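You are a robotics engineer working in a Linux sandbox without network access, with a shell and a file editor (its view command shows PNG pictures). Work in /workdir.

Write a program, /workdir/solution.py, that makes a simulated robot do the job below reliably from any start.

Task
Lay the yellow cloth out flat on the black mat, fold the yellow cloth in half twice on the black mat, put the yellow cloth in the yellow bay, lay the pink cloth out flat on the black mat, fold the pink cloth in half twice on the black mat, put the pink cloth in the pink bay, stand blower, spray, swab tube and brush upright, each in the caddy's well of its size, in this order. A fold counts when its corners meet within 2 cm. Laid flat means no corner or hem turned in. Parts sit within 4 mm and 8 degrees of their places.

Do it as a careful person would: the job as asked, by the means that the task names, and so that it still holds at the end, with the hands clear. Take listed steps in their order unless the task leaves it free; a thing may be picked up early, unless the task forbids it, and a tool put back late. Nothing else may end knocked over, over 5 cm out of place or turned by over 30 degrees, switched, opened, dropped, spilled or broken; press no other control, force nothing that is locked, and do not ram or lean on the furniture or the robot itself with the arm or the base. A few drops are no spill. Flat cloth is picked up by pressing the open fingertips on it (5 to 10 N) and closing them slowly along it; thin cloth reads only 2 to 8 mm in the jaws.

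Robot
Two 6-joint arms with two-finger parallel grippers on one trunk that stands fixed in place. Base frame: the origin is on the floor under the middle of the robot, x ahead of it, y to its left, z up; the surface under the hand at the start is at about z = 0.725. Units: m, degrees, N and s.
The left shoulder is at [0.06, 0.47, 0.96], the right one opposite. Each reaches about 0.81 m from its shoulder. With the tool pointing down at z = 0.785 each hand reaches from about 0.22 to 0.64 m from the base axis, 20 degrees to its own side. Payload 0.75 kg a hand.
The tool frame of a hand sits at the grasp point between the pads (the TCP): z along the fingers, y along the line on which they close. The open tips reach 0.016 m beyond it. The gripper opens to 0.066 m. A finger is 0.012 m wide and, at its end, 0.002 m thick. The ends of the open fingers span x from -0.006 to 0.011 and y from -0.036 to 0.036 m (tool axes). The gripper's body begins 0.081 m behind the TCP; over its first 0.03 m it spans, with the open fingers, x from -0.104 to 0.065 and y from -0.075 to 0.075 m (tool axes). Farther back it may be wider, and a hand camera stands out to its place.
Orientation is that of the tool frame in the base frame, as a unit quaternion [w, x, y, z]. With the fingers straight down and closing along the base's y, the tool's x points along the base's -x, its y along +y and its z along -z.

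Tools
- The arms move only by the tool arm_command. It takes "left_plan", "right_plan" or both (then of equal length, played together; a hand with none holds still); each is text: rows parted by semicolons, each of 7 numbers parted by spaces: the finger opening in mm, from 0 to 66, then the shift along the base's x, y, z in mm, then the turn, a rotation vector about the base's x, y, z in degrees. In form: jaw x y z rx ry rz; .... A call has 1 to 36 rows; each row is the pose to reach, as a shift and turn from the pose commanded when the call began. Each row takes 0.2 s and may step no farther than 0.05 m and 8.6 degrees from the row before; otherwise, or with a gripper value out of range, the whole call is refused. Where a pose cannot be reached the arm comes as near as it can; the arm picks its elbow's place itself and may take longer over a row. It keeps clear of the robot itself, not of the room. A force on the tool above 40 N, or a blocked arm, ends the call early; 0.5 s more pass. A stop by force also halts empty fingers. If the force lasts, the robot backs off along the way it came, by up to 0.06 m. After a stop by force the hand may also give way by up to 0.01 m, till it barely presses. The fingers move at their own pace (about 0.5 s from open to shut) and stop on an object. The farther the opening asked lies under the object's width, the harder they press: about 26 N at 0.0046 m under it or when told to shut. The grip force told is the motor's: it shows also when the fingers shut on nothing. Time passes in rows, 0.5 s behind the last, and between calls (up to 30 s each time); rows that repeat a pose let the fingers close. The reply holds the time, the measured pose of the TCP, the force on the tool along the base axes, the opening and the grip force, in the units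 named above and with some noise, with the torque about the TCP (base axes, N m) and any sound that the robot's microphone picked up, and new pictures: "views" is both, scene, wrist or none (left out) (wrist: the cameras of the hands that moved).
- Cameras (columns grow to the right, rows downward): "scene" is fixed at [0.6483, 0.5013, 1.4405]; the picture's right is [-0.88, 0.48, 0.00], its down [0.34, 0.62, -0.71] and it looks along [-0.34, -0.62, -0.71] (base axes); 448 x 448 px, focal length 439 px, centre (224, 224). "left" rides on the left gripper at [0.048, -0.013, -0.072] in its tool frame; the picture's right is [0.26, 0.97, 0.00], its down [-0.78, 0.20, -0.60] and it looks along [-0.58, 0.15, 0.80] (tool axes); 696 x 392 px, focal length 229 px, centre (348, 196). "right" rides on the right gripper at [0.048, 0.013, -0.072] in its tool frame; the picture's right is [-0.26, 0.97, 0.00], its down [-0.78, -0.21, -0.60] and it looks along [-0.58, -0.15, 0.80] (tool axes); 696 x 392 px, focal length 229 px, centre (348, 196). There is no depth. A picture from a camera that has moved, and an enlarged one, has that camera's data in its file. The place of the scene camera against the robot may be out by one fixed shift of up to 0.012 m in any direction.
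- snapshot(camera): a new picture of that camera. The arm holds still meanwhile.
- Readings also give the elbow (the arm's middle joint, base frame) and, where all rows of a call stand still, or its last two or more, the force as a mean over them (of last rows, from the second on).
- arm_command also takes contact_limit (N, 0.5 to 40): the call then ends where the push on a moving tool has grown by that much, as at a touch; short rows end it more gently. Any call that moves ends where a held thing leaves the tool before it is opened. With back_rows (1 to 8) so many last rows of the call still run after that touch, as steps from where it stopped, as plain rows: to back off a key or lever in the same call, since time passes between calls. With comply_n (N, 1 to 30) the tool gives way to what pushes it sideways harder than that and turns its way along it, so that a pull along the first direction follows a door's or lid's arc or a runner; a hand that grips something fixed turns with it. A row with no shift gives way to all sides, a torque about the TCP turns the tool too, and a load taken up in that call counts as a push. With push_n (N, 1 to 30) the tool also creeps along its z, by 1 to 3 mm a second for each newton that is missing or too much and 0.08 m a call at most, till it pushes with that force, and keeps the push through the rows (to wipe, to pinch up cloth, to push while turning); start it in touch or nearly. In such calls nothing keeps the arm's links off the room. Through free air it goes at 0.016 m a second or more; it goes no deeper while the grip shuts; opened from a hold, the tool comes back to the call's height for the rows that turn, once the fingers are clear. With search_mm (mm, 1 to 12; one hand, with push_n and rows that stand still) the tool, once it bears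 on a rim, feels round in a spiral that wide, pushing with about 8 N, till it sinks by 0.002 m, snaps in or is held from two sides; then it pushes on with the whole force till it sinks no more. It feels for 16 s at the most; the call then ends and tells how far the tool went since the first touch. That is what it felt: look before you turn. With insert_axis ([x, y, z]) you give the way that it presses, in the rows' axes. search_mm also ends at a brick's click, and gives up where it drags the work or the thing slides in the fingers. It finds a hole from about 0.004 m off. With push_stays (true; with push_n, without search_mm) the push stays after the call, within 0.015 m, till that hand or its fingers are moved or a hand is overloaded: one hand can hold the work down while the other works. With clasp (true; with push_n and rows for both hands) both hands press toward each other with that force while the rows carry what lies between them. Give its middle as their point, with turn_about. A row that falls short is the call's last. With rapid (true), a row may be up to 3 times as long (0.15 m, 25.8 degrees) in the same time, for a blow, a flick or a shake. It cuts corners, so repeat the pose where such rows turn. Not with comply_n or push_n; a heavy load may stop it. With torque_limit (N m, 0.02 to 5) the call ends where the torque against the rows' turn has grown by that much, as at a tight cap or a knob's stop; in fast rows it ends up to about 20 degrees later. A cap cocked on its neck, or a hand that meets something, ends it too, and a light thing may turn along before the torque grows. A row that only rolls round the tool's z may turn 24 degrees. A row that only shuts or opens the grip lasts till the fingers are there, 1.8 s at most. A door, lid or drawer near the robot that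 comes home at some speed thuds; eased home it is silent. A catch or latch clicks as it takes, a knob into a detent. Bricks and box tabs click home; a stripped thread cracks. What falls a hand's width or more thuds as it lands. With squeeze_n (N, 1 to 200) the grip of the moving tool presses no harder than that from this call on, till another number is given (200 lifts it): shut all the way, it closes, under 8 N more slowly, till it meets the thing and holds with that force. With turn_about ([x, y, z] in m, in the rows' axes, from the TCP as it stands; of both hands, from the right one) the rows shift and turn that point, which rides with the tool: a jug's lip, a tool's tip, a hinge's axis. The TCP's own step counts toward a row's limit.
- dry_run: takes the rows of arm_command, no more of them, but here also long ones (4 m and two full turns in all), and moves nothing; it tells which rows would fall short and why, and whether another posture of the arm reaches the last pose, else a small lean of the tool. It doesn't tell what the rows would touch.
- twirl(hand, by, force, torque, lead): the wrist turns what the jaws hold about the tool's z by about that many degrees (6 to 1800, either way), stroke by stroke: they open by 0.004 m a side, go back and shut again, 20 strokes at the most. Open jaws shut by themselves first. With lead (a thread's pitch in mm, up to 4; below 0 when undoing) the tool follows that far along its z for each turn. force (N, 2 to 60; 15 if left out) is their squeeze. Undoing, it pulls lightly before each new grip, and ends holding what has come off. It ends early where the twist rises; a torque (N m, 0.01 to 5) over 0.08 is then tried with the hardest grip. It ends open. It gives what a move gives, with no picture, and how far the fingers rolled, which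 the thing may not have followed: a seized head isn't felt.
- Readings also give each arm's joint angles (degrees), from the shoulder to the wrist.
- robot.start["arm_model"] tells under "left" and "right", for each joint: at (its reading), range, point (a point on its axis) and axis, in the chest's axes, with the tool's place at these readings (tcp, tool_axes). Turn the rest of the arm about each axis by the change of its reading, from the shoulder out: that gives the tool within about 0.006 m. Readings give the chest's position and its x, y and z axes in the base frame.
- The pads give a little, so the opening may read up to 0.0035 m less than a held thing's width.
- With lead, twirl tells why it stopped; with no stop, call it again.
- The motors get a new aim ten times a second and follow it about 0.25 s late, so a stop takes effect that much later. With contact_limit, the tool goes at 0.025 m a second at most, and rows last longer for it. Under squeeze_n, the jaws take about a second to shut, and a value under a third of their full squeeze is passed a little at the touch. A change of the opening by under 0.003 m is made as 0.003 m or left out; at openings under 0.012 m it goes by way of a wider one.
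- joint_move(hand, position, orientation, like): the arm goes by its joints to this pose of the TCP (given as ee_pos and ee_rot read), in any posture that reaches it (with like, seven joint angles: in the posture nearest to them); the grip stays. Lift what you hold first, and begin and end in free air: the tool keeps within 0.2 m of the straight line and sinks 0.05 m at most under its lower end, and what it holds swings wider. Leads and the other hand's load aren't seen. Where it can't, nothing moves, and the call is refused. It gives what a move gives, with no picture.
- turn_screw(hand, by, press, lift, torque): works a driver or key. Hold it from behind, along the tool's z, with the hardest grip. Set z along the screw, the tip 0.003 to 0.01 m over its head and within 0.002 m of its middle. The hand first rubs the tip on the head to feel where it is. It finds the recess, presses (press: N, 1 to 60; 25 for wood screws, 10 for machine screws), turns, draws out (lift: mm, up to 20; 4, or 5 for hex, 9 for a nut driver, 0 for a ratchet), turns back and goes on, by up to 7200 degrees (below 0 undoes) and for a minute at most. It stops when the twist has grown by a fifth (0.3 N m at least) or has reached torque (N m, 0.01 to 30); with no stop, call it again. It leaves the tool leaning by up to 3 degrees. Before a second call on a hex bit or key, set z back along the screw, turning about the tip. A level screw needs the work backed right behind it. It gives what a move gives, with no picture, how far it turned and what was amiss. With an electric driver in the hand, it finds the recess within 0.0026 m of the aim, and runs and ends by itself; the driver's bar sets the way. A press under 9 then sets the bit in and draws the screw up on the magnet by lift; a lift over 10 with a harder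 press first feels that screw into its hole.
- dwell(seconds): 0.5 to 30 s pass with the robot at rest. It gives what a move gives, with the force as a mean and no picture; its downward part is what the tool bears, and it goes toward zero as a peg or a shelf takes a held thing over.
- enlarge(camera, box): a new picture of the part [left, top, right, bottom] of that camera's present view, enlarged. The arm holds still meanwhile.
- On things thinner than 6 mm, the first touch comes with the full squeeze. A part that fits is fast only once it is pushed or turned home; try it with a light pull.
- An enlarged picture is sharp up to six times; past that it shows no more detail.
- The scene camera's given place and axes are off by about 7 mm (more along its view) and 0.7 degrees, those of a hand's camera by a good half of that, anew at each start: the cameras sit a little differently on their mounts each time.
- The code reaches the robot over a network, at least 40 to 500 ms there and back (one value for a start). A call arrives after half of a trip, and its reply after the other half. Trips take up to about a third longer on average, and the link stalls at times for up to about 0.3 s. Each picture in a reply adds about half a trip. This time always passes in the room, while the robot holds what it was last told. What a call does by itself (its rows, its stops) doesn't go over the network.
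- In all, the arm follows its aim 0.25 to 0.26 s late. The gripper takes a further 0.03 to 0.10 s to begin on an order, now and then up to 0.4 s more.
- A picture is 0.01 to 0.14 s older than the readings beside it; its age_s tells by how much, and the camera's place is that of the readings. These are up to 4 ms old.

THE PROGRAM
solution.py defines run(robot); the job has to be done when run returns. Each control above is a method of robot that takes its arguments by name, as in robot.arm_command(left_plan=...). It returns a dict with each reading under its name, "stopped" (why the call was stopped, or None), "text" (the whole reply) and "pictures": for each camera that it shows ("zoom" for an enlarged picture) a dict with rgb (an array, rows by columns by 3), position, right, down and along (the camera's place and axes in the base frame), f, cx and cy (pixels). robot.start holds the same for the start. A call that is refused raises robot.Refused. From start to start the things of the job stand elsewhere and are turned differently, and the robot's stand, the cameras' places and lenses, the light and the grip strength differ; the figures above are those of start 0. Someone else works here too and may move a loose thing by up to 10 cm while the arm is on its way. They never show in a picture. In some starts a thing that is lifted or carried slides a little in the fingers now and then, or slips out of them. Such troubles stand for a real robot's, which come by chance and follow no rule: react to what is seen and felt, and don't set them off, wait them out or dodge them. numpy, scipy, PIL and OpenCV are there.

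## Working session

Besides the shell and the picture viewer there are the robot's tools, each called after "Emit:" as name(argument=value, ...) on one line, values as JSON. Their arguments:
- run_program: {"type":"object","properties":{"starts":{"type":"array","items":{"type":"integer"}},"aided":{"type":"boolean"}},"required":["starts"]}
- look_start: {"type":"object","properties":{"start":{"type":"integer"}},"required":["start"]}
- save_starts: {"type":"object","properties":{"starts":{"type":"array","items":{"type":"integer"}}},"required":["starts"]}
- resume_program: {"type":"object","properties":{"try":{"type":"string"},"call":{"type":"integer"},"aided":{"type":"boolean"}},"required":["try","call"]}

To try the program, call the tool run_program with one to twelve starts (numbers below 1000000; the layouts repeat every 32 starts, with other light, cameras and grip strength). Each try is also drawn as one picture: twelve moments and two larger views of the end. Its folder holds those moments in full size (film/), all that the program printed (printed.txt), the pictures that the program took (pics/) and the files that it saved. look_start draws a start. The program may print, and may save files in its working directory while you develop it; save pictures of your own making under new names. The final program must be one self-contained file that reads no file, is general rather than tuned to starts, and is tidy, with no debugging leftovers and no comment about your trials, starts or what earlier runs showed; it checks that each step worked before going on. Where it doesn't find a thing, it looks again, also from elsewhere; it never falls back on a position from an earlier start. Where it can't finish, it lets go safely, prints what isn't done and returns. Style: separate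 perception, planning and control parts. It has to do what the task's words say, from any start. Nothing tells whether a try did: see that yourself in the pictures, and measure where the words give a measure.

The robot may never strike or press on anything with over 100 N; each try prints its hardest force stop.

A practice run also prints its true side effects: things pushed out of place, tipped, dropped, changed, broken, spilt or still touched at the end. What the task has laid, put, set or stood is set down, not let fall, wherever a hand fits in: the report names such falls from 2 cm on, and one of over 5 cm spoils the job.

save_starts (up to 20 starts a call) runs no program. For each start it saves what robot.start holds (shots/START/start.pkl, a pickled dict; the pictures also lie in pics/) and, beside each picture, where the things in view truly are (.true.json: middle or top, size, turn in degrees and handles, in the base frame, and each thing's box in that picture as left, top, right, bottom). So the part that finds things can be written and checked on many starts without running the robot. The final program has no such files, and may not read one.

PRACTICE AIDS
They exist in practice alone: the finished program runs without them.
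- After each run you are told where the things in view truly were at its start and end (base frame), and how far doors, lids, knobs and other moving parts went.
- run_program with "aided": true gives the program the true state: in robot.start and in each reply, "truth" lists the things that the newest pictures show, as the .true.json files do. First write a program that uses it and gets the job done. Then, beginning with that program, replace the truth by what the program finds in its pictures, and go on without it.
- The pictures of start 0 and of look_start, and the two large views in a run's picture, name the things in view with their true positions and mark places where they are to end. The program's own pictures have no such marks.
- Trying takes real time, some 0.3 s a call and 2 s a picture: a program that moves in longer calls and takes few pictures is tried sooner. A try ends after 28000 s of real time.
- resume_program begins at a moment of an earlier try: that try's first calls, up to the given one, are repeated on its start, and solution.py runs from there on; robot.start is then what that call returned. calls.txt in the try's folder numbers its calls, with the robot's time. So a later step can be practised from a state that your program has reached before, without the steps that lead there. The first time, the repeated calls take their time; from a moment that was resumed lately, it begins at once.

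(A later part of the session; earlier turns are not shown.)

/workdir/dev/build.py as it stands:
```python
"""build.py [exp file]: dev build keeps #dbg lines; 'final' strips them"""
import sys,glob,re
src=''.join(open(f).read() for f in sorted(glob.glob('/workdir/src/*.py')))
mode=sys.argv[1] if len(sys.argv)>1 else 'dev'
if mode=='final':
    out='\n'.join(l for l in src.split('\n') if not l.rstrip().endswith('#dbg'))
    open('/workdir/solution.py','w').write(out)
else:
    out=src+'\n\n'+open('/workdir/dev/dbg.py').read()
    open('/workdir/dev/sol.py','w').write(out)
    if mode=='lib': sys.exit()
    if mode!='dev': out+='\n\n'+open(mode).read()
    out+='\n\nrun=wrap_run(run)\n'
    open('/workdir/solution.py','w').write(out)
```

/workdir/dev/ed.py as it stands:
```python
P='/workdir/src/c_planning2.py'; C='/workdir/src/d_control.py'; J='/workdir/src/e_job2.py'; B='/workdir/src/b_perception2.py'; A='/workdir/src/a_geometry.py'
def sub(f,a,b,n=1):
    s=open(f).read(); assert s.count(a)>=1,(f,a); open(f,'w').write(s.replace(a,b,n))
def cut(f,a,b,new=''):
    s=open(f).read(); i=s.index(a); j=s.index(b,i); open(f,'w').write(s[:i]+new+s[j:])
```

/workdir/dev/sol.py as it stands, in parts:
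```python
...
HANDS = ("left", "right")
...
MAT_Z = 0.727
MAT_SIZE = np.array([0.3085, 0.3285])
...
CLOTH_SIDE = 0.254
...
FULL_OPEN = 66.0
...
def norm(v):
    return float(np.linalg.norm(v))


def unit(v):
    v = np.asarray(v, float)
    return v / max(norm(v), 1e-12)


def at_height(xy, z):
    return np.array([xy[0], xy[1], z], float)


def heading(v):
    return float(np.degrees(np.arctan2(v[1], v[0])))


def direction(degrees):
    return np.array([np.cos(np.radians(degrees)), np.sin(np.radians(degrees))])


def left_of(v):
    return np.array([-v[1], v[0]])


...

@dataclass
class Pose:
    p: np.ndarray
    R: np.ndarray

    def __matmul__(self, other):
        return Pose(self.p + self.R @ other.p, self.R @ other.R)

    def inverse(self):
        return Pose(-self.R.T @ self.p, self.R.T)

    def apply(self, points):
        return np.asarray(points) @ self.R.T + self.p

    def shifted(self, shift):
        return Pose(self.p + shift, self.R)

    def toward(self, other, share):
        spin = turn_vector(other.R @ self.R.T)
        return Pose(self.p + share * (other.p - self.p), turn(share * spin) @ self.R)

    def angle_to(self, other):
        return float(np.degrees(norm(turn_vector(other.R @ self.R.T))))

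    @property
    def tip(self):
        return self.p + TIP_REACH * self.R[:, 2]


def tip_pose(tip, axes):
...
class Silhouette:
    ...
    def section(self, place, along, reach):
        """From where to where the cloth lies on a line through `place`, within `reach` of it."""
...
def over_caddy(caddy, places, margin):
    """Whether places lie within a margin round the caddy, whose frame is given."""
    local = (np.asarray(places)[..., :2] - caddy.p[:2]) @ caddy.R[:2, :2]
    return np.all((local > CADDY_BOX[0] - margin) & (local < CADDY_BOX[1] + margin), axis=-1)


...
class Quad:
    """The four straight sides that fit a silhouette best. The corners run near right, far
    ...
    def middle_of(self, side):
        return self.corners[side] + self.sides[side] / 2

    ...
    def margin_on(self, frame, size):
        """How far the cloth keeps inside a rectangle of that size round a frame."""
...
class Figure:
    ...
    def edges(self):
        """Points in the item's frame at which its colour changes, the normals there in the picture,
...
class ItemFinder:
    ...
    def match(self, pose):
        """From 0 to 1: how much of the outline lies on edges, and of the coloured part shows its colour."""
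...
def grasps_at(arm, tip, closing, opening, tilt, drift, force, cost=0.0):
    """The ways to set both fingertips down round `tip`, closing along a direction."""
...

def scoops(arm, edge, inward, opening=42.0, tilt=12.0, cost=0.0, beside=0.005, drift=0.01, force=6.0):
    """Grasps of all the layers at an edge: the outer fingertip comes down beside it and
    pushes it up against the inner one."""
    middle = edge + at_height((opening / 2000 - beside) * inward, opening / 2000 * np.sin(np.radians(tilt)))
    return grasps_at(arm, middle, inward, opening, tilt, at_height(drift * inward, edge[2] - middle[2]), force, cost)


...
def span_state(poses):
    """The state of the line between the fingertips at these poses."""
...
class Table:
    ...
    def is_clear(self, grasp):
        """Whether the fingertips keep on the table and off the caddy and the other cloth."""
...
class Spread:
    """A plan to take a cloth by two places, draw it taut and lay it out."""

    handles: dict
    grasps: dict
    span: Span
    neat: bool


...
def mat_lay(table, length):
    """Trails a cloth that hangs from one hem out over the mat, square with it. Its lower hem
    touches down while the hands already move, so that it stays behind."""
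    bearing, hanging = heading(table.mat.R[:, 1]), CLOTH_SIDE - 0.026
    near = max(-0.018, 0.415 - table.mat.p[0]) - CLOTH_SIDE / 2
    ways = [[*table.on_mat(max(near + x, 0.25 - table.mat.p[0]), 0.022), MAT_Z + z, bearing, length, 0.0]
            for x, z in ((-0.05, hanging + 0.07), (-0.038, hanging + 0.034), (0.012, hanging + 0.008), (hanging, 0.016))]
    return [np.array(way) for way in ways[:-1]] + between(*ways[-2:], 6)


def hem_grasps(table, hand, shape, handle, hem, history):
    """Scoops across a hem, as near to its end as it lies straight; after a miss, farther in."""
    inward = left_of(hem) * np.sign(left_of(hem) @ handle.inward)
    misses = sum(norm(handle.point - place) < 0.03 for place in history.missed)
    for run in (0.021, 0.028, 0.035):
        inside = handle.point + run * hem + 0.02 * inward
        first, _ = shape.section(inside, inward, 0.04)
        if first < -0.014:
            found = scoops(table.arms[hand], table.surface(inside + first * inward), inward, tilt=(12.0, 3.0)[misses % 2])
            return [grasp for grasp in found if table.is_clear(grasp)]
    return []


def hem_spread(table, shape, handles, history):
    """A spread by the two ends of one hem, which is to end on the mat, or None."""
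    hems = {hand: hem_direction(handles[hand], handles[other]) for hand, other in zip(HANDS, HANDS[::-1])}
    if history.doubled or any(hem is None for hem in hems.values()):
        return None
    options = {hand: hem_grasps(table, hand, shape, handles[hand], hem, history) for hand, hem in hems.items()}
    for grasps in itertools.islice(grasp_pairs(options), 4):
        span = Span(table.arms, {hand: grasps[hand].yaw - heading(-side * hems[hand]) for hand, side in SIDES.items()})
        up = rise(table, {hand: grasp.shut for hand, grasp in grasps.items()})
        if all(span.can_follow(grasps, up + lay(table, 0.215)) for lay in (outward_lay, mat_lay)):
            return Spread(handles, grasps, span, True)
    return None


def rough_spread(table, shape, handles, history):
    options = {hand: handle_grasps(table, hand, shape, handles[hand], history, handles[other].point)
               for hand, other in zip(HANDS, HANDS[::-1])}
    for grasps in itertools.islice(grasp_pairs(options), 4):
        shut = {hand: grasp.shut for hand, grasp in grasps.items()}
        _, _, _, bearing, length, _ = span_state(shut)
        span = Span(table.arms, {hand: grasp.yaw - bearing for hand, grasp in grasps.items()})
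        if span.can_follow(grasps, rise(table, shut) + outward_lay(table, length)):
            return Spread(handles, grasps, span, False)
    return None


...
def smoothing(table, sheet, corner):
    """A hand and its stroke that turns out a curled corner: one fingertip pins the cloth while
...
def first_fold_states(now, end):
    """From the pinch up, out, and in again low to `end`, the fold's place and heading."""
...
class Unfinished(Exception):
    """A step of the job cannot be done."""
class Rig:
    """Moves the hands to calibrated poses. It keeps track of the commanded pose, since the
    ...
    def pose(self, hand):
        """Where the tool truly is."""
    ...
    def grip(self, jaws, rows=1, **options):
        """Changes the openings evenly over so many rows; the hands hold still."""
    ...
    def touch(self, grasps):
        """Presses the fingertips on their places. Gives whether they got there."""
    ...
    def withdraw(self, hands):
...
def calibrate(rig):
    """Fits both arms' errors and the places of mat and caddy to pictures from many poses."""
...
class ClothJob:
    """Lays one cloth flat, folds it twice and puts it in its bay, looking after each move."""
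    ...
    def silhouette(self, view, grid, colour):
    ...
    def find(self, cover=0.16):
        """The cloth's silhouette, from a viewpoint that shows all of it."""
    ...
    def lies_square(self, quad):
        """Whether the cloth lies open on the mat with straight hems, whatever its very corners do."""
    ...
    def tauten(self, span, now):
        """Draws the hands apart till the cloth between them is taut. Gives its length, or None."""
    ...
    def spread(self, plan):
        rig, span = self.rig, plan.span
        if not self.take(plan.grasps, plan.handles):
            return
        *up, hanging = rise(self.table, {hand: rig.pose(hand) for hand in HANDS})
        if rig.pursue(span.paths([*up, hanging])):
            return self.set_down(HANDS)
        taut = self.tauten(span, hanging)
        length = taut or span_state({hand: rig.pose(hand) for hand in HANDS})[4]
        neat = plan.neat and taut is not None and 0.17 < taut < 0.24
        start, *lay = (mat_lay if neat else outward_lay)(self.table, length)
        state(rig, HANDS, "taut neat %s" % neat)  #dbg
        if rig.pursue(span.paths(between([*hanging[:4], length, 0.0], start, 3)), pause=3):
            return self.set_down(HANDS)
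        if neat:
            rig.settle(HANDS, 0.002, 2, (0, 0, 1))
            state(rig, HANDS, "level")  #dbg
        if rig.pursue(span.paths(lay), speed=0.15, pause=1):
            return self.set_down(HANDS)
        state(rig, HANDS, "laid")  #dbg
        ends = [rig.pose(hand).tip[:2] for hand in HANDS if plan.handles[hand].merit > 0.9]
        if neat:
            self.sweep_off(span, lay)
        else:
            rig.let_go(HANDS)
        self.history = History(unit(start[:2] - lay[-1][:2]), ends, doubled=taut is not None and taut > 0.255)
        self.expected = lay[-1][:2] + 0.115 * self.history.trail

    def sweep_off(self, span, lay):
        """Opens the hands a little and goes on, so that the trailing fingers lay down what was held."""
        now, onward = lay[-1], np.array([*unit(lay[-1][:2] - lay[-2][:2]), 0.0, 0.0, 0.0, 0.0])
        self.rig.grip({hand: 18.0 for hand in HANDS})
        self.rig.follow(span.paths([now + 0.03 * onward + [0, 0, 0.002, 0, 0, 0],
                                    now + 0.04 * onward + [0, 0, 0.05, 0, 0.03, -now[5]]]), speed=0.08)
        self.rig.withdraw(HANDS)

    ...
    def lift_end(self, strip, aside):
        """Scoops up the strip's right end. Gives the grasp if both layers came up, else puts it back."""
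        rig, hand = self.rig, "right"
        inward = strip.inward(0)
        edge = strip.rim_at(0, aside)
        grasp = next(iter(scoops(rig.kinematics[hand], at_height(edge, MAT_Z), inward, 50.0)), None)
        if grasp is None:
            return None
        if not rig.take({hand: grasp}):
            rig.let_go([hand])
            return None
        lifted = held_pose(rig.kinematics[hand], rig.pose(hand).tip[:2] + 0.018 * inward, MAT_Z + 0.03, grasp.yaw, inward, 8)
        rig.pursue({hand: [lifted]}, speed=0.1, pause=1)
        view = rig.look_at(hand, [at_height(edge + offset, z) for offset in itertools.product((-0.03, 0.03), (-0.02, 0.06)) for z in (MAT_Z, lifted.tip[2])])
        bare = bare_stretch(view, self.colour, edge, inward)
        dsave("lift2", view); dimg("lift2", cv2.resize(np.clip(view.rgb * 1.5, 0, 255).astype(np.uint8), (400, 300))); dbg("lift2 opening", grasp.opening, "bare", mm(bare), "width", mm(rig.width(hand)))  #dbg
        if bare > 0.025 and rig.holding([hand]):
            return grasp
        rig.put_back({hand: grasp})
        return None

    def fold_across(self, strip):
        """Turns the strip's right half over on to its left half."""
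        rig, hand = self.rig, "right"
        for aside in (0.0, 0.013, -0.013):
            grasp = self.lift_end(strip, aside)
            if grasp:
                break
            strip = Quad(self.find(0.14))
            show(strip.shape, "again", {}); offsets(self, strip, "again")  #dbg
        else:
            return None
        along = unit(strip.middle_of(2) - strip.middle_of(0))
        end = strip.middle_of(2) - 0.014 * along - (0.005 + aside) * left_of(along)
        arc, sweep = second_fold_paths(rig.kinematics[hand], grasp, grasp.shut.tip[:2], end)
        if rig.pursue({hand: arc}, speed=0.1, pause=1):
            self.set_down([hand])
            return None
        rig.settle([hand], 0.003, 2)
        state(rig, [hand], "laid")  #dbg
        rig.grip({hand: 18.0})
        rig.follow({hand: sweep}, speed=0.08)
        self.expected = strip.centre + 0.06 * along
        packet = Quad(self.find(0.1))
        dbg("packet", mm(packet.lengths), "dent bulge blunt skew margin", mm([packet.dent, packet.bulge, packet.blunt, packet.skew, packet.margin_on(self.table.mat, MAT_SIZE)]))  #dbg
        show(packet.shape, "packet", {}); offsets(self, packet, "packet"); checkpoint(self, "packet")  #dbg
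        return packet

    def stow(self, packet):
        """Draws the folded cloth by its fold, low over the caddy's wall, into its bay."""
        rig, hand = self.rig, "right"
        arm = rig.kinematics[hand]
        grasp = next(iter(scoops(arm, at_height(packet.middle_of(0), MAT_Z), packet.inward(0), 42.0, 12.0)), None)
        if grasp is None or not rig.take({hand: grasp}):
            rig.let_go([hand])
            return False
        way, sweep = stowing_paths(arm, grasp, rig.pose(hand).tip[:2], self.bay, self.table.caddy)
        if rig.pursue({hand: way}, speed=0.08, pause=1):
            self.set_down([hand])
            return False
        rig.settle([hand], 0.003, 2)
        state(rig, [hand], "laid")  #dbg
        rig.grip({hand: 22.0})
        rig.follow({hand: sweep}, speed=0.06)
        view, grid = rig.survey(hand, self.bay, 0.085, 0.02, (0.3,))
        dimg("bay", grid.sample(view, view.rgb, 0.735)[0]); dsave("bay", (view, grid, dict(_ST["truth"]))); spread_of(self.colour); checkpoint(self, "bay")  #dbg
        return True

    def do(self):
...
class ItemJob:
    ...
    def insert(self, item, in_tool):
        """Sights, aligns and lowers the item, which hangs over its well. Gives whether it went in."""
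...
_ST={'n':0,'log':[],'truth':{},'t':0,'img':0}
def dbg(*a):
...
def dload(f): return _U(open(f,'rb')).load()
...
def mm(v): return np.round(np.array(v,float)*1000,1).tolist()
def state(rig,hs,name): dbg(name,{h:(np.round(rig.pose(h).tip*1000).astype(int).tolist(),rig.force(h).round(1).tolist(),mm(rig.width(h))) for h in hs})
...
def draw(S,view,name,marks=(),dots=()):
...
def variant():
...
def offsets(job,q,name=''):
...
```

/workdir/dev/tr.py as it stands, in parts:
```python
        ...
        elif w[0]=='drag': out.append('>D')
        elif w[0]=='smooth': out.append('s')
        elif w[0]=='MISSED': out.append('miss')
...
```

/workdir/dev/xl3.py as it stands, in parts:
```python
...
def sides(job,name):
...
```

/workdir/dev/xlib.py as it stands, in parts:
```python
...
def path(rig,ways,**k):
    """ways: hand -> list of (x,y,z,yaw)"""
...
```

View /workdir/view/a.png

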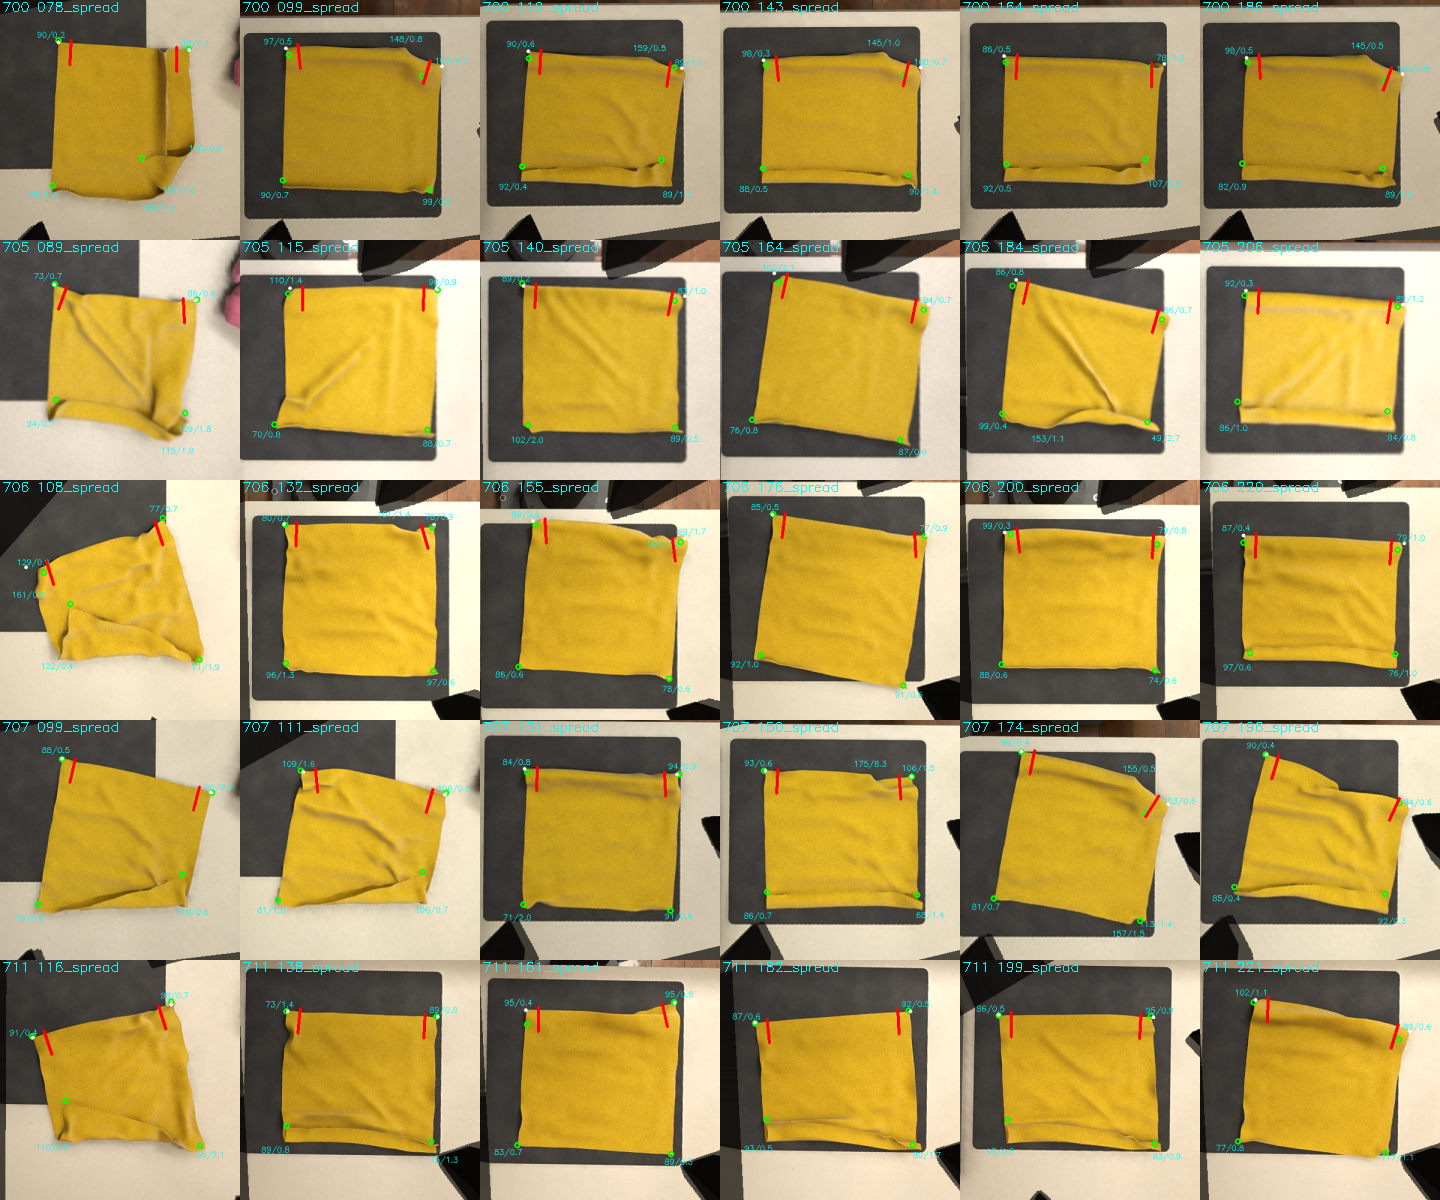

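```bash
cd /workdir; sed -n '/def lies_square/,/def take/p' dev/src_067/e_job2.py; sed -n '/^def smoothing/,/^def first_fold_states/p' dev/src_067/c_planning2.py; grep -n "def rub" -A22 dev/src_067/d_control.py; python3 dev/tr.py 065 | cut -c1-330
```

```text
    def lies_square(self, quad):
        """Whether the cloth lies open on the mat with straight hems, whatever its very corners do."""
        dbg("quad", mm(quad.lengths), "dent bulge blunt skew margin", mm([quad.dent, quad.bulge, quad.blunt, quad.skew, quad.margin_on(self.table.mat, MAT_SIZE)]), mm(quad.blunts))  #dbg
        return (np.all(np.abs(quad.lengths - CLOTH_SIDE) < 0.013) and quad.skew < 0.02 and quad.dent < 0.009
                and quad.blunt < 0.03 and quad.margin_on(self.table.mat, MAT_SIZE) > 0)

    def iron(self, sheet):
        """Rubs out the ridges that the fingers left in the near hem. Gives the sheet as it then lies."""
        nearly_open = (np.all(np.abs(sheet.lengths - CLOTH_SIDE + 0.008) < 0.025) and sheet.dent < 0.02
                       and sheet.margin_on(self.table.mat, MAT_SIZE) > -0.005)
        strokes = rubbing(self.table, sheet) if self.history.ridged and nearly_open else None
        self.history.ridged = False
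        if strokes is None:
            return sheet
        offsets(self, sheet, "ridged")  #dbg
        self.rig.rub(strokes)
        return Quad(self.find())

    def smooth_corners(self, sheet):
        """Strokes out the corners that are curled in. Gives the sheet as it then lies."""
        plans = [smoothing(self.table, sheet, corner) for corner in np.flatnonzero(sheet.blunts > 0.007)]
        for hand, stroke in filter(None, plans):
            show(sheet.shape, "smooth", {hand: stroke}); offsets(self, sheet, "before")  #dbg
            if self.rig.touch({hand: stroke}):
                self.rig.stroke({hand: stroke}, 64.0, [*np.linspace(0.125, 1, 8), 1.0])
            self.rig.withdraw([hand])
        return Quad(self.find()) if any(plans) else sheet

    def lay_flat(self):
        """Spreads the cloth by ever better corners till it lies flat on the mat."""
        best_area, idle, tolerance = 0.0, 0, 0.011
        for _ in range(self.MOVES):
            sheet = self.iron(Quad(self.find()))
            if self.lies_square(sheet):
                sheet = self.smooth_corners(sheet)
                offsets(self, sheet, "square")  #dbg
                if self.lies_square(sheet) and sheet.blunt < tolerance:
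                    return sheet
                tolerance += 0.004
            shape = sheet.shape
            best_area, idle = (shape.area, 0) if shape.area > best_area + 0.003 else (best_area, idle + 1)
            stuck = idle > 3 and shape.area < 0.8 * CLOTH_SIDE ** 2
            spread = None if stuck else plan_spread(self.table, shape, self.history)
            if spread:
                show(shape, "spread", spread.grasps, spread.handles)  #dbg
                self.spread(spread)
                continue
            drag = plan_drag(self.table, shape, self.history)
            if drag is None:
                raise Unfinished(f"the {self.colour} cloth is out of reach")
            show(shape, "drag", {drag.hand: drag.grasp}, {drag.hand: drag.handle})  #dbg
            self.drag(drag)
            best_area, idle = 0.0, 0
        raise Unfinished(f"the {self.colour} cloth could not be laid flat")

    def take(self, grasps, handles):
def smoothing(table, sheet, corner):
    """A hand and its stroke that turns out a curled corner: one fingertip pins the cloth while
    the other, opening, sweeps over the corner. None if neither hand can."""
    outward = unit(sheet.corners[corner] - sheet.centre)
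    middle, drift = at_height(sheet.corners[corner] - 0.045 * outward, MAT_Z), at_height(0.035 * outward, 0.0014)
    options = [(hand, stroke) for hand in HANDS for stroke in grasps_at(table.arms[hand], middle, outward, 10.0, 3.0, drift, 7.0)]
    return min(options, key=lambda option: option[1].cost, default=None)


def rubbing(table, sheet):
    """Strokes of both shut hands that iron the ends of the near hem flat, outward, or None."""
    inward = sheet.inward(3)
    options = {hand: grasps_at(table.arms[hand], at_height(sheet.corners[corner] + 0.014 * (sheet.inward(side) + inward), MAT_Z),
                               inward, 0.0, 0.0, at_height(-0.02 * inward, 0.0), 4.0)
               for hand, corner, side in (("left", 3, 2), ("right", 0, 0))}
    return next(grasp_pairs(options), None)


def first_fold_states(now, end):
210:    def rub(self, strokes):
211-        """Comes down on an edge at a slant from outside, which lays it over, and strokes it outward."""
212-        if not (self.approach({hand: replace(stroke, pose=stroke.pose.shifted(0.9 * stroke.drift)) for hand, stroke in strokes.items()})
213-                and not self.follow({hand: [stroke.pose.shifted(0.8 * stroke.drift + 0.015 * UP), stroke.pose.shifted(0.001 * UP)]
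214-                                     for hand, stroke in strokes.items()}, speed=0.04, pause=2)):
215-            return self.withdraw(strokes)
216-        self.press({hand: stroke.force for hand, stroke in strokes.items()})
217-        self.stroke(strokes, 0.0, (0.25, 0.5, 0.75, 1.0, 1.0))
218-        self.withdraw(strokes)
219-
220-    def put_back(self, grasps):
221-        """Undoes a grasp: presses on where the fingers shut, and opens them along the surface."""
222-        self.follow({hand: grasp.shut.shifted(0.004 * UP) for hand, grasp in grasps.items()}, speed=0.06, pause=2)
223-        self.press({hand: 4.0 for hand in grasps})
224-        for hand, grasp in grasps.items():
225-            self.stroke({hand: replace(grasp, opening=0.0, drift=-grasp.drift)}, grasp.opening, (0.2, 0.4, 0.6, 0.8, 1.0, 1.0))
226-        self.withdraw(grasps)
227-
228-    def take(self, grasps):
229-        """Presses the open fingertips on cloth and shuts them slowly. Gives the hands that hold it."""
230-        if not self.touch(grasps):
231-            return []
232-        if self.stroke(grasps, 0.0, (0.18, 0.36, 0.54, 0.7, 1.0, 1.0)):
500  44:y28>R(3.0,4.4)o 67:y43>Rmiss 81:y42>Rmiss 94:y43>R(2.2,3.7)o 114:y42>Rmiss 128:y40>D(3.3) 146:y42>R!left(2.6,0.0)miss 165:y43>R(2.2,3.0)o 184:y47>R(2.2,1.9)o 205:y64>R(1.9,2.6)o 224:y81>H(2.6,3.0)n 244:y90>R(2.6,1.1)o 264:y92>H(2.6,1.9)n 283:y94 292:y95>H(2.2,1.9)n UNFINISHED
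501  44:y28>D(1.4) 59:y47>R(2.0,8.8)o 78:y79>Hmiss 92:y79>H(2.7,2.4)n 110:y92 125:y94s 135:y96>FOLD1 155:y52[[-2,-4,7],[-21,-9,4]]>L11.0 171:y52[[-3,-5,8],[-19,0,4]]>L40.0 185:y26 REL27 REL42 206:p27>D(2.0) 225:p45>R(2.4,1.7)o 248:p56>H(3.4,2.4)o 267:p87>Hmiss 280:p84>Hmiss 290:p81>Hmiss 302:p77>R!left(0.0,2.4)miss 315:p76>D(1.7
502  44:y28>R(1.4,3.4)o 71:y47>R(2.2,3.5)o 92:y91>Hmiss 106:y85>R(2.0,2.2)o 128:y69>H(1.7,2.0)n 150:y98 167:y98s 180:y99>FOLD1 199:y51[[5,4,6],[-7,-6,24]]>L4.0 216:y49[[1,5,7],[-8,-8,24]]>L33.0 231:y28 REL25 REL21 250:p27>D(6.4) 267:p39>R(2.2,7.7)o 289:p66>R(2.2,3.1)o 310:p63>R(2.7,2.4)o 328:p70>H(2.2,2.8)n 350:p80>H(2.1,2.9)n 3
503  44:y28>R(3.5,4.7)o 64:y39>R(2.7,3.5)o 87:y46>R(2.0,3.1)o 110:y59>R(2.3,2.3)o 130:y79>H(2.0,7.4)n 155:y95 166:y94s 174:y97>H(2.3,2.7)n 197:y94 210:y95>H(2.7,2.3)o 226:y94>Hmiss 238:y88>Hmiss 249:y86>Hmiss 262:y83>H(3.1,2.3)n 286:y80>H(3.1,2.7)n 309:y80>H(2.3,2.3)o 325:y78>H(2.7,2.3)n UNFINISHED
504  44:y28>R(3.0,3.7)o 66:y41>R(3.0,3.5)o 84:y28>R(3.5,6.7)o 105:y31>R(2.2,4.0)o 124:y47>R(2.0,4.0)o 147:y32>R(2.7,3.0)o 167:y67>H(2.7,2.2)n 186:y78>H(8.5,3.0)n 207:y91>H(2.2,2.5)o 227:y93>H(2.5,2.5)n 249:y92 260:y93>H(2.0,2.0)n 281:y95 293:y94ss 315:y95>H(2.7,2.5)o 336:y94>H(2.7,2.5)n 356:y92 365:y93>H(2.2,2.2)n UNFINISHED
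505  44:y28>R(3.0,1.6)o 70:y34[[0,0,0],[20,31,2]]>R(2.4,2.5)o 94:y39>Rmiss 109:y39>R(3.2,2.2)o 128:y68>H(2.5,2.5)n 149:y91 159:y89>H(7.2,2.2)n 181:y93 190:y93>H(2.4,2.2)o 207:y93>H(8.7,0.9)!lefto 231:y43>R(2.1,2.2)o 252:y60>D(2.5) 269:y55>R(2.4,0.8)miss 286:y52>R(1.6,1.6)o 308:y52>R(2.2,2.4)!lefto 329:y41>H(3.6,1.9)o UNFINISHED
506  44:y28>R(7.4,3.2)o 68:y56>H(2.3,2.3)n 93:y94 104:y95>Rmiss 119:y93>Rmiss 134:y92>R(2.1,1.9)o 154:y79>Hmiss 166:y78>H(1.9,2.1)n 186:y94>R(1.7,1.1)o 206:y98>H(2.1,2.5)n 226:y89 237:y90>H(2.7,3.2)n 260:y87>Hmiss 275:y87>H(2.1,2.9)o 296:y96>H(3.0,2.3)n 315:y95 327:y96>R(1.7,1.1)o UNFINISHED
507  44:y28>Dmiss 56:y28>R(3.4,4.2)o 81:y41>R(2.5,3.6)o 102:y67>R(2.2,2.2)o 121:y73>H(2.8,7.3)o 140:y97>Hmiss 152:y92>H(2.0,2.5)n 172:y89>H(1.7,10.6)n 195:y88>H(1.7,2.8)o 212:y83>Hmiss 223:y80>H(2.5,2.5)n 242:y95 253:y95>FOLD1 271:y50[[2,0,1],[4,-3,3]]>L9.0 287:y50[[5,-4,2],[-10,11,11]]>L14.0 300:y49[[4,-3,3],[-8,13,5]]!F 310:y4
508  44:y28>R(3.8,3.1)o 65:y42>R(3.2,2.9)!lefto 83:y40>R(1.5,2.8)o 103:y51>Rmiss 113:y48>R(2.1,2.5)o 129:y77>H(2.3,2.3)n 150:y91 165:y90>H(3.2,2.2)n 186:y89>H(2.5,2.1)o 204:y90>H(1.7,2.8)!lefto 229:y46>R(1.6,1.8)o 250:y96>R(2.1,1.6)o 269:y79>H(4.2,2.4)n 289:y95 300:y94ss 322:y95>H(2.1,2.0)n 342:y95 351:y95s 363:y95>FOLD1 379:y49
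509  44:y28>R!reach(4.8,2.5)o 76:y36>R(3.1,3.1)o 96:y33>R(2.2,3.6)o 118:y40>Rmiss 133:y40>R(3.4,2.9)!lefto 153:y33>D(2.9) 169:y33>R(2.9,4.3)o 192:y28>R(2.5,1.5)o 215:y52>R(1.8,2.2)o 237:y70>H(3.4,2.7)n 259:y89 270:y91>H(3.2,2.4)n 291:y92 303:y92s 315:y91>H(2.7,2.7)o 336:y91>H(1.7,2.1)n 354:y93 366:y92s 380:y93>FOLD1 397:y49[[3,1
510  44:y28>R!reach(5.5,2.7)o 70:y42>R(1.6,2.7)o 91:y94>Hmiss 106:y90>H(7.8,2.3)n 124:y93 134:y93>H(2.7,2.3)n 152:y93 163:y93>H(2.3,2.3)o 179:y93>H(2.7,2.3)n 201:y89 216:y91>H(2.3,2.7)n 236:y86 245:y87>H(2.3,3.1)o 265:y93>H(2.7,2.7)n 284:y91 295:y90>Hmiss 310:y89>H(2.3,2.0)n 328:y92 339:y91>H(2.3,2.7)o 355:y93>H(2.3,2.0)n UNFINI
511  44:y28>D(1.7) 59:y47>R!left(0.0,2.8)miss 73:y46>R(2.2,3.1)o 89:y44>R(3.1,2.8)o 110:y39>R(3.1,2.0)o 131:y47>D(2.5) 147:y40>H(1.7,2.8)o 170:y48>R(1.7,2.2)o 191:y76>R(2.8,2.2)o 210:y59>R(2.8,2.2)o 228:y49>R(2.2,2.2)o 248:y52>R(2.2,2.2)o 264:y56>D(2.8) 279:y44>R(2.2,2.5)o UNFINISHED
```

```bash
cd /workdir; cat > dev/t32.py <<'E'
import cv2,glob,re,numpy as np,sys
ims=[]
for d in sorted(glob.glob('/workdir/runs/'+sys.argv[1]+'*')):
    for l in open(d+'/dbg.txt'):
        m=re.match(r'\[(\d+) .*SAMPLE (\d) side (\d).* w (\S+) .*bare (\S+)',l)
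        if m:
            f=glob.glob(d+'/d/%03d_lift*.png'%int(m.group(1)))[0]; im=cv2.resize(cv2.imread(f),(240,180),interpolation=cv2.INTER_AREA)
            cv2.putText(im,'v%s s%s w%s b%s'%m.groups()[1:],(2,14),0,0.5,(255,255,0),1); ims.append((m.group(2),im))
ims=[i for _,i in sorted(ims,key=lambda x:x[0])]
while len(ims)%6: ims.append(ims[0]*0)
cv2.imwrite('/workdir/view/a.png',np.vstack([np.hstack(ims[i:i+6]) for i in range(0,len(ims),6)]))
E
python3 dev/t32.py 074
```

```text
(no output)
```

View /workdir/view/a.png

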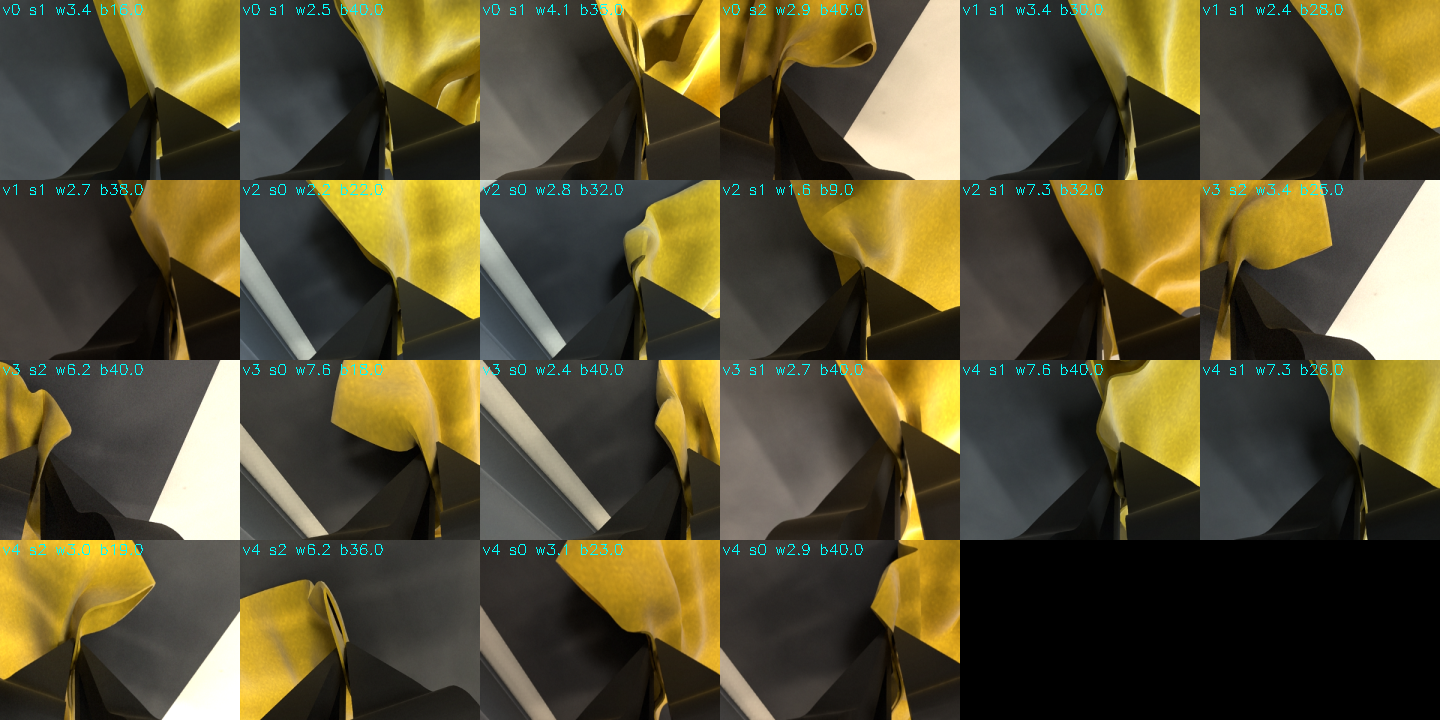

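```bash
cd /workdir; cat > /tmp/e.py <<'E'
exec(open('/workdir/dev/ed.py').read())
open(B,'a').write('''

@dataclass
class Lack:
    """A place on the rim of an open cloth where so much of it seems turned in. The lower the
    rank, the surer it is that this side, and not the opposite one, is at fault."""

    point: np.ndarray
    outward: np.ndarray
    depth: float
    rank: int


def find_lacks(sheet):
    """Where a nearly open cloth falls short of its full square: blunt corners, and both ends
    of each line across it that is too short."""
    shape, lacks = sheet.shape, []
    for corner, blunt in zip(sheet.corners, sheet.blunts):
        index = int(np.linalg.norm(shape.rim - corner, axis=1).argmin())
        lacks.append(Lack(shape.rim[index], -shape.inward(index, 8), 1.5 * blunt, 0))
    for side, rank in enumerate((2, 1, 2, 3)):
        inward, half = sheet.inward(side), sheet.lengths[side] / 2 - 0.016
        for onward in np.linspace(-half, half, 9):
            middle = sheet.middle_of(side) + onward * unit(sheet.sides[side]) + CLOTH_SIDE / 2 * inward
            first, last = shape.section(middle, inward, 0.16)
            dented = first + CLOTH_SIDE / 2 > 0.005
            lacks.append(Lack(middle + first * inward, -inward, CLOTH_SIDE - (last - first + 0.001), 0 if dented else rank))
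    return lacks
''')
sub(P,"def scoops(arm, edge, inward, opening=42.0, tilt=12.0, cost=0.0, beside=0.005, drift=0.01, force=6.0):","def scoops(arm, edge, inward, opening=42.0, tilt=5.5, cost=0.0, beside=0.005, drift=0.018, force=8.5):")
sub(P,"inward, tilt=(12.0, 3.0)[misses % 2])","inward, *((36.0, 4.0), (42.0, 12.0, 0.0, 0.005, 0.01, 6.0))[(misses + variant()) % 2])")
sub(P,'''    """A plan to take a cloth by two places, draw it taut and lay it out."""

    handles: dict
    grasps: dict
    span: Span
    neat: bool
''','''    """A plan to take a cloth by two places, draw them apart and lay it out. A hem is drawn to
    just under its known `length`, since a hard pull would crease it from end to end."""

    handles: dict
    grasps: dict
    span: Span
    length: float = None
''')
sub(P,"            return Spread(handles, grasps, span, True)","""            apart = norm(handles["left"].point - handles["right"].point)
            return Spread(handles, grasps, span, up[-1][4] - 0.006 + (CLOTH_SIDE - apart) * (apart < CLOTH_SIDE - 0.016))""")
sub(P,"Spread(handles, grasps, span, False)","Spread(handles, grasps, span)")
cut(P,"def smoothing(","def first_fold_states(",'''def plan_ironing(lacks, tried):
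    """The places to iron next: the worst of the surest kind that is left, well apart. A place
    is tried again only if it has got better."""
    left = [lack for lack in lacks if lack.depth > 0.0075 and not any(
        norm(lack.point - old.point) < 0.04 and lack.outward @ old.outward > 0.6 and lack.depth > old.depth - 0.004 for old in tried)]
    surest, chosen = max(1, min((lack.rank for lack in left), default=0)), []
    for lack in sorted(left, key=lambda lack: (-lack.depth - 0.3 * norm(lack.point - np.mean([each.point for each in lacks], axis=0)))):
        if lack.rank <= surest and all(norm(lack.point - other.point) > 0.07 for other in chosen):
            chosen.append(lack)
    return chosen


def ironing_stroke(table, lack):
    """A hand and its stroke that turns out an edge: one fingertip pins the cloth while the other,
    opening, runs under what is turned in and over the crease. None if neither hand can."""
    middle = at_height(lack.point - np.clip(lack.depth + 0.02, 0.035, 0.052) * lack.outward, MAT_Z)
    options = [(hand, stroke) for hand in HANDS
               for stroke in grasps_at(table.arms[hand], middle, lack.outward, 8.0, 2.2, at_height(0.034 * lack.outward, 0.001), 7.0)
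               if table.is_clear(replace(stroke, pose=stroke.shut, opening=FULL_OPEN))]
    return min(options, key=lambda option: option[1].cost, default=None)


''')
cut(J,"    def lies_square(","            shape = sheet.shape\n",'''    def lies_open(self, quad):
        """Whether the cloth lies on the mat and open but for its very edges."""
        dbg("quad", mm(quad.lengths), "dent bulge blunt skew margin", mm([quad.dent, quad.bulge, quad.blunt, quad.skew, quad.margin_on(self.table.mat, MAT_SIZE)]), mm(quad.blunts))  #dbg
        return (np.all(np.abs(quad.lengths - CLOTH_SIDE + 0.018) < 0.034) and quad.skew < 0.035 and quad.dent < 0.035
                and quad.blunt < 0.04 and quad.margin_on(self.table.mat, MAT_SIZE) > -0.015)

    def iron(self, sheet):
        """Strokes out the edges that are turned up or in. Gives the sheet as it then lies."""
        tried = []
        for _ in range(6):
            lacks = plan_ironing(find_lacks(sheet), tried)
            offsets(self, sheet, "iron"); dbg("lacks", [(each.rank, mm(each.depth)) for each in lacks])  #dbg
            if not lacks or not self.lies_open(sheet):
                break
            tried += lacks
            plans = list(filter(None, [ironing_stroke(self.table, lack) for lack in lacks]))
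            draw(sheet.shape, sheet.shape.view, "iron", [(s.pose.tip[:2], s.pose.tip[:2] + 1.8 * s.drift[:2]) for _, s in plans])  #dbg
            for hand, stroke in plans:
                if self.rig.touch({hand: stroke}):
                    self.rig.stroke({hand: stroke}, FULL_OPEN, [*np.linspace(0.125, 1, 8), 1.0])
                    state(self.rig, [hand], "ironed")  #dbg
                self.rig.withdraw([hand])
            sheet = Quad(self.find()) if plans else sheet
        return sheet

    def lay_flat(self):
        """Spreads the cloth by ever better corners, and irons it, till it lies flat on the mat."""
        best_area, idle, tolerance = 0.0, 0, 0.011
        for _ in range(self.MOVES):
            sheet = Quad(self.find())
            if self.lies_open(sheet):
                sheet = self.iron(sheet)
                worst = max(lack.depth for lack in find_lacks(sheet))
                dbg("worst", mm(worst))  #dbg
                if worst < tolerance and sheet.skew < 0.02 and sheet.margin_on(self.table.mat, MAT_SIZE) > 0:
                    return sheet
                tolerance += 0.002
''')
sub(J,'''        taut = self.tauten(span, hanging)
        length = taut or span_state({hand: rig.pose(hand) for hand in HANDS})[4]
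        neat = plan.neat and taut is not None and 0.17 < taut < 0.24
''','''        neat = plan.length is not None
        taut = None if neat else self.tauten(span, hanging)
        length = plan.length or taut or span_state({hand: rig.pose(hand) for hand in HANDS})[4]
''')
sub(J,"self.rig.grip({hand: 18.0 for hand in HANDS})","self.rig.grip({hand: 26.0 for hand in HANDS})")
sub(J,"at_height(edge, MAT_Z), inward, 50.0)), None)","at_height(edge, MAT_Z), inward)), None)")
sub(J,"rig.pose(hand).tip[:2] + 0.018 * inward, MAT_Z + 0.03,","edge + 0.055 * inward, MAT_Z + 0.045,")
sub(J,"packet.inward(0), 42.0, 12.0)), None)","packet.inward(0), 42.0, 12.0, 0.0, 0.005, 0.01, 6.0)), None)")
sub(J,"end = strip.middle_of(2) - 0.014 * along - (0.005 + aside) * left_of(along)","end = strip.middle_of(2) - 0.021 * along - (0.005 + aside) * left_of(along)")
sub('/workdir/dev/tr.py',"elif w[0]=='smooth': out.append('s')","elif w[0]=='lacks': out.append('i'+','.join('%s/%.0f'%(a,float(b)) for a,b in re.findall(r'\\((\\d), ([\\d.]+)\\)',x)))\n        elif w[0]=='worst': out.append('=%.0f'%float(w[1]))")
E
python3 /tmp/e.py; python3 dev/build.py lib; cat > dev/t33.py <<'E'
import sys,glob; sys.path.insert(0,'/workdir/dev')
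from sol import *
for a in ['700/099','700/119','705/115','705/140','706/132','707/131','707/150','711/138','711/161','703/116','702/158','704/145','701/111','701/135']:
    s,n=a.split('/'); job,_,T=dload(f'/workdir/runs/074_start{s}/ck/{n}see.pkl'); z,g,T=dload(f'/workdir/runs/074_start{s}/d/{n}_see.pkl')
    q=Quad(job.silhouette(z,g,'yellow')); L=plan_ironing(find_lacks(q),[])
    t=time.time(); S=[ironing_stroke(job.table,l) for l in L]
    os.chdir('/tmp'); print(a,job.lies_open(q),[(l.rank,int(1000*l.depth),np.round(1000*l.point).astype(int).tolist(),int(heading(l.outward)),s and s[0][0]+str(int(np.degrees(np.arccos(-s[1].pose.R[2,2]))))) for l,s in zip(L,S)],round(time.time()-t,1))
E
python3 dev/t33.py
```

```text
700/099 True [(1, 36, [560, 36], -2, 'l28'), (0, 35, [344, 45], 177, 'l2'), (1, 16, [553, -188], -2, 'r2'), (0, 9, [320, -194], -145, 'r2'), (1, 15, [557, -48], -2, 'r28')] 0.0
700/119 True [(0, 48, [368, 47], 176, 'l2'), (1, 48, [571, 24], -3, None), (1, 38, [560, -197], -3, 'r2'), (1, 41, [565, -114], -3, 'r4')] 0.0
705/115 True [(1, 21, [547, -174], -4, 'r2'), (0, 18, [325, -183], -132, 'r2'), (0, 12, [321, 59], 138, 'r2'), (1, 8, [563, 39], -4, None), (1, 9, [557, -94], -4, 'r12')] 0.0
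705/140 True [(1, 21, [552, 32], 0, 'l28'), (0, 14, [545, -206], -45, 'r2'), (0, 10, [324, 46], 163, 'r4'), (1, 11, [555, -53], 0, 'r28')] 0.0
706/132 True [(0, 15, [548, -213], -50, 'r2'), (0, 10, [561, 37], 42, 'l24'), (0, 9, [316, 33], 138, 'r2')] 0.0
707/131 True [(0, 28, [592, 31], -2, None), (1, 22, [588, -191], -2, 'r2'), (1, 26, [594, -52], -2, 'r40')] 0.0
707/150 True [(0, 83, [356, -197], 175, 'r2'), (1, 35, [584, 31], 0, None), (0, 40, [369, -28], 175, 'r2'), (1, 23, [585, -192], 0, 'r2'), (1, 31, [581, -53], 0, 'r32')] 0.0
711/138 True [(1, 77, [552, 27], -6, 'l32'), (1, 34, [534, -196], -6, 'r2'), (1, 36, [534, -112], -6, 'r2'), (0, 9, [354, -196], -92, 'r2')] 0.0
711/161 True [(1, 22, [525, -203], -3, 'r2'), (1, 23, [532, -62], -3, 'r12')] 0.0
703/116 True [(1, 18, [550, 33], -1, 'l32'), (0, 21, [308, 34], 135, 'r2'), (0, 8, [297, -206], -142, None)] 0.0
702/158 True [(0, 11, [573, 51], 46, 'l24'), (0, 9, [327, -199], -126, 'r2'), (0, 9, [572, -197], -41, 'r2'), (0, 9, [326, 44], 141, 'r2')] 0.0
704/145 True [(0, 13, [324, 48], 136, 'r2'), (0, 10, [305, -204], -147, None), (0, 13, [560, 23], -2, None)] 0.0
701/111 True [(1, 106, [529, -244], -4, 'r2'), (1, 80, [541, -13], -4, 'r24'), (0, 47, [329, -203], -99, 'r2')] 0.0
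701/135 False [(0, 7, [646, 98], 55, 'l36')] 0.0
```

```bash
cd /workdir; cat > /tmp/e.py <<'E'
exec(open('/workdir/dev/ed.py').read())
s=open(B).read(); i=s.index("    for side, rank in enumerate((2, 1, 2, 3)):")
open(B,'w').write(s[:i]+'''    for side, rank in enumerate((2, 1, 2, 3)):
        inward, opposite = sheet.inward(side), (side + 2) % 4
        runs, depths = ((shape.rim - sheet.corners[side]) @ way for way in (unit(sheet.sides[side]), inward))
        for run in np.linspace(0.017, sheet.lengths[side] - 0.017, 9):
            line = np.flatnonzero(np.abs(runs - run) < 0.004)
            if len(line):
                first, last = line[depths[line].argmin()], line[depths[line].argmax()]
                dent_opposite = max(0.0, (shape.rim[last] - sheet.corners[opposite]) @ sheet.inward(opposite))
                depth = CLOTH_SIDE - (depths[last] - depths[first]) - dent_opposite
                lacks.append(Lack(shape.rim[first], -inward, depth, 0 if depths[first] > 0.005 else rank))
    return lacks
''')
cut(P,"    middle = at_height(lack.point - np.clip","    return min(options, key=lambda option: option[1].cost, default=None)",'''    options = []
    for swing in (0, -20, 20, -35, 35):
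        outward = direction(heading(lack.outward) + swing)
        middle = at_height(lack.point - np.clip(lack.depth + 0.02, 0.035, 0.052) * outward, MAT_Z)
        if not over_caddy(table.caddy, middle[:2] + 0.067 * outward, 0.012):
            options += [(hand, stroke) for hand in HANDS for stroke in grasps_at(
                table.arms[hand], middle, outward, 8.0, 2.2, at_height(0.034 * outward, 0.001), 7.0, (swing / 30) ** 2)]
''')
sub(P,"near = max(-0.018, 0.415 - table.mat.p[0]) - CLOTH_SIDE / 2","near = max(-0.022, 0.41 - table.mat.p[0]) - CLOTH_SIDE / 2")
E
python3 /tmp/e.py; python3 dev/build.py lib; python3 dev/t33.py; cat > dev/x42.py <<'E'
def run(robot):
    rig=Rig(robot); calibrate(rig); ClothJob.MOVES=30
    find=ClothJob.find
    def timed(s,*a):
        if _ST['t']>LIMIT: raise Unfinished('time')
        return find(s,*a)
    ClothJob.find=timed
    for colour in ('yellow','pink'):
        try: ClothJob(rig,colour).do()
        except Unfinished as e: dbg('UNFINISHED',e); break
LIMIT=560
E
python3 dev/build.py dev/x42.py
```

```text
700/099 True [(0, 33, [347, 57], 147, 'r8'), (1, 16, [561, 39], -2, 'l24'), (1, 14, [554, -190], -2, 'r2'), (0, 9, [320, -194], -145, 'r2'), (1, 15, [558, -45], -2, 'r28')] 0.1
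700/119 True [(0, 48, [368, 42], 176, 'l2'), (1, 43, [571, 27], -3, 'l28'), (1, 38, [560, -200], -3, 'r2'), (1, 40, [565, -110], -3, 'r8')] 0.1
705/115 True [(1, 21, [547, -176], -4, 'r2'), (0, 18, [325, -183], -132, 'r2'), (0, 12, [321, 59], 138, 'r2'), (1, 10, [556, -97], -4, 'r12')] 0.1
705/140 True [(1, 18, [553, 28], 0, 'l32'), (0, 14, [545, -206], -45, 'r2'), (0, 10, [324, 46], 163, 'r4'), (1, 12, [556, -50], 0, 'r28')] 0.1
706/132 True [(0, 15, [548, -213], -50, 'r2'), (0, 10, [561, 37], 42, 'l24'), (0, 9, [316, 33], 138, 'r2')] 0.1
707/131 True [(1, 29, [592, 33], -2, 'l32'), (1, 20, [591, -193], -2, 'r2'), (1, 26, [594, -50], -2, 'r28')] 0.1
707/150 True [(1, 35, [584, 26], 0, 'l32'), (1, 19, [586, -194], 0, 'r2'), (1, 32, [582, -55], 0, 'r32'), (0, 11, [357, -209], -135, 'r2'), (0, 12, [369, 37], 123, 'r4')] 0.1
711/138 True [(1, 34, [534, -198], -6, 'r2'), (1, 25, [552, 29], -6, 'l24'), (1, 37, [534, -115], -6, 'r2'), (0, 9, [351, -197], -92, 'r2')] 0.1
711/161 True [(1, 24, [525, -201], -3, 'r2'), (1, 23, [528, -114], -3, 'r2'), (1, 17, [534, -35], -3, 'r20')] 0.1
703/116 True [(0, 21, [308, 34], 135, 'r2'), (0, 8, [297, -206], -142, 'r2')] 0.1
702/158 True [(0, 11, [573, 51], 46, 'l24'), (0, 9, [327, -199], -126, 'r2'), (0, 9, [572, -197], -41, 'r2'), (0, 9, [326, 44], 141, 'r2')] 0.1
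704/145 True [(0, 13, [324, 48], 136, 'r2'), (0, 10, [305, -204], -147, 'r2')] 0.1
701/111 True [(0, 34, [324, -212], -99, 'r2'), (0, 13, [522, -251], -69, 'r2'), (0, 9, [538, 0], 42, 'l28')] 0.1
701/135 False [(0, 7, [646, 98], 55, 'l36')] 0.0
```

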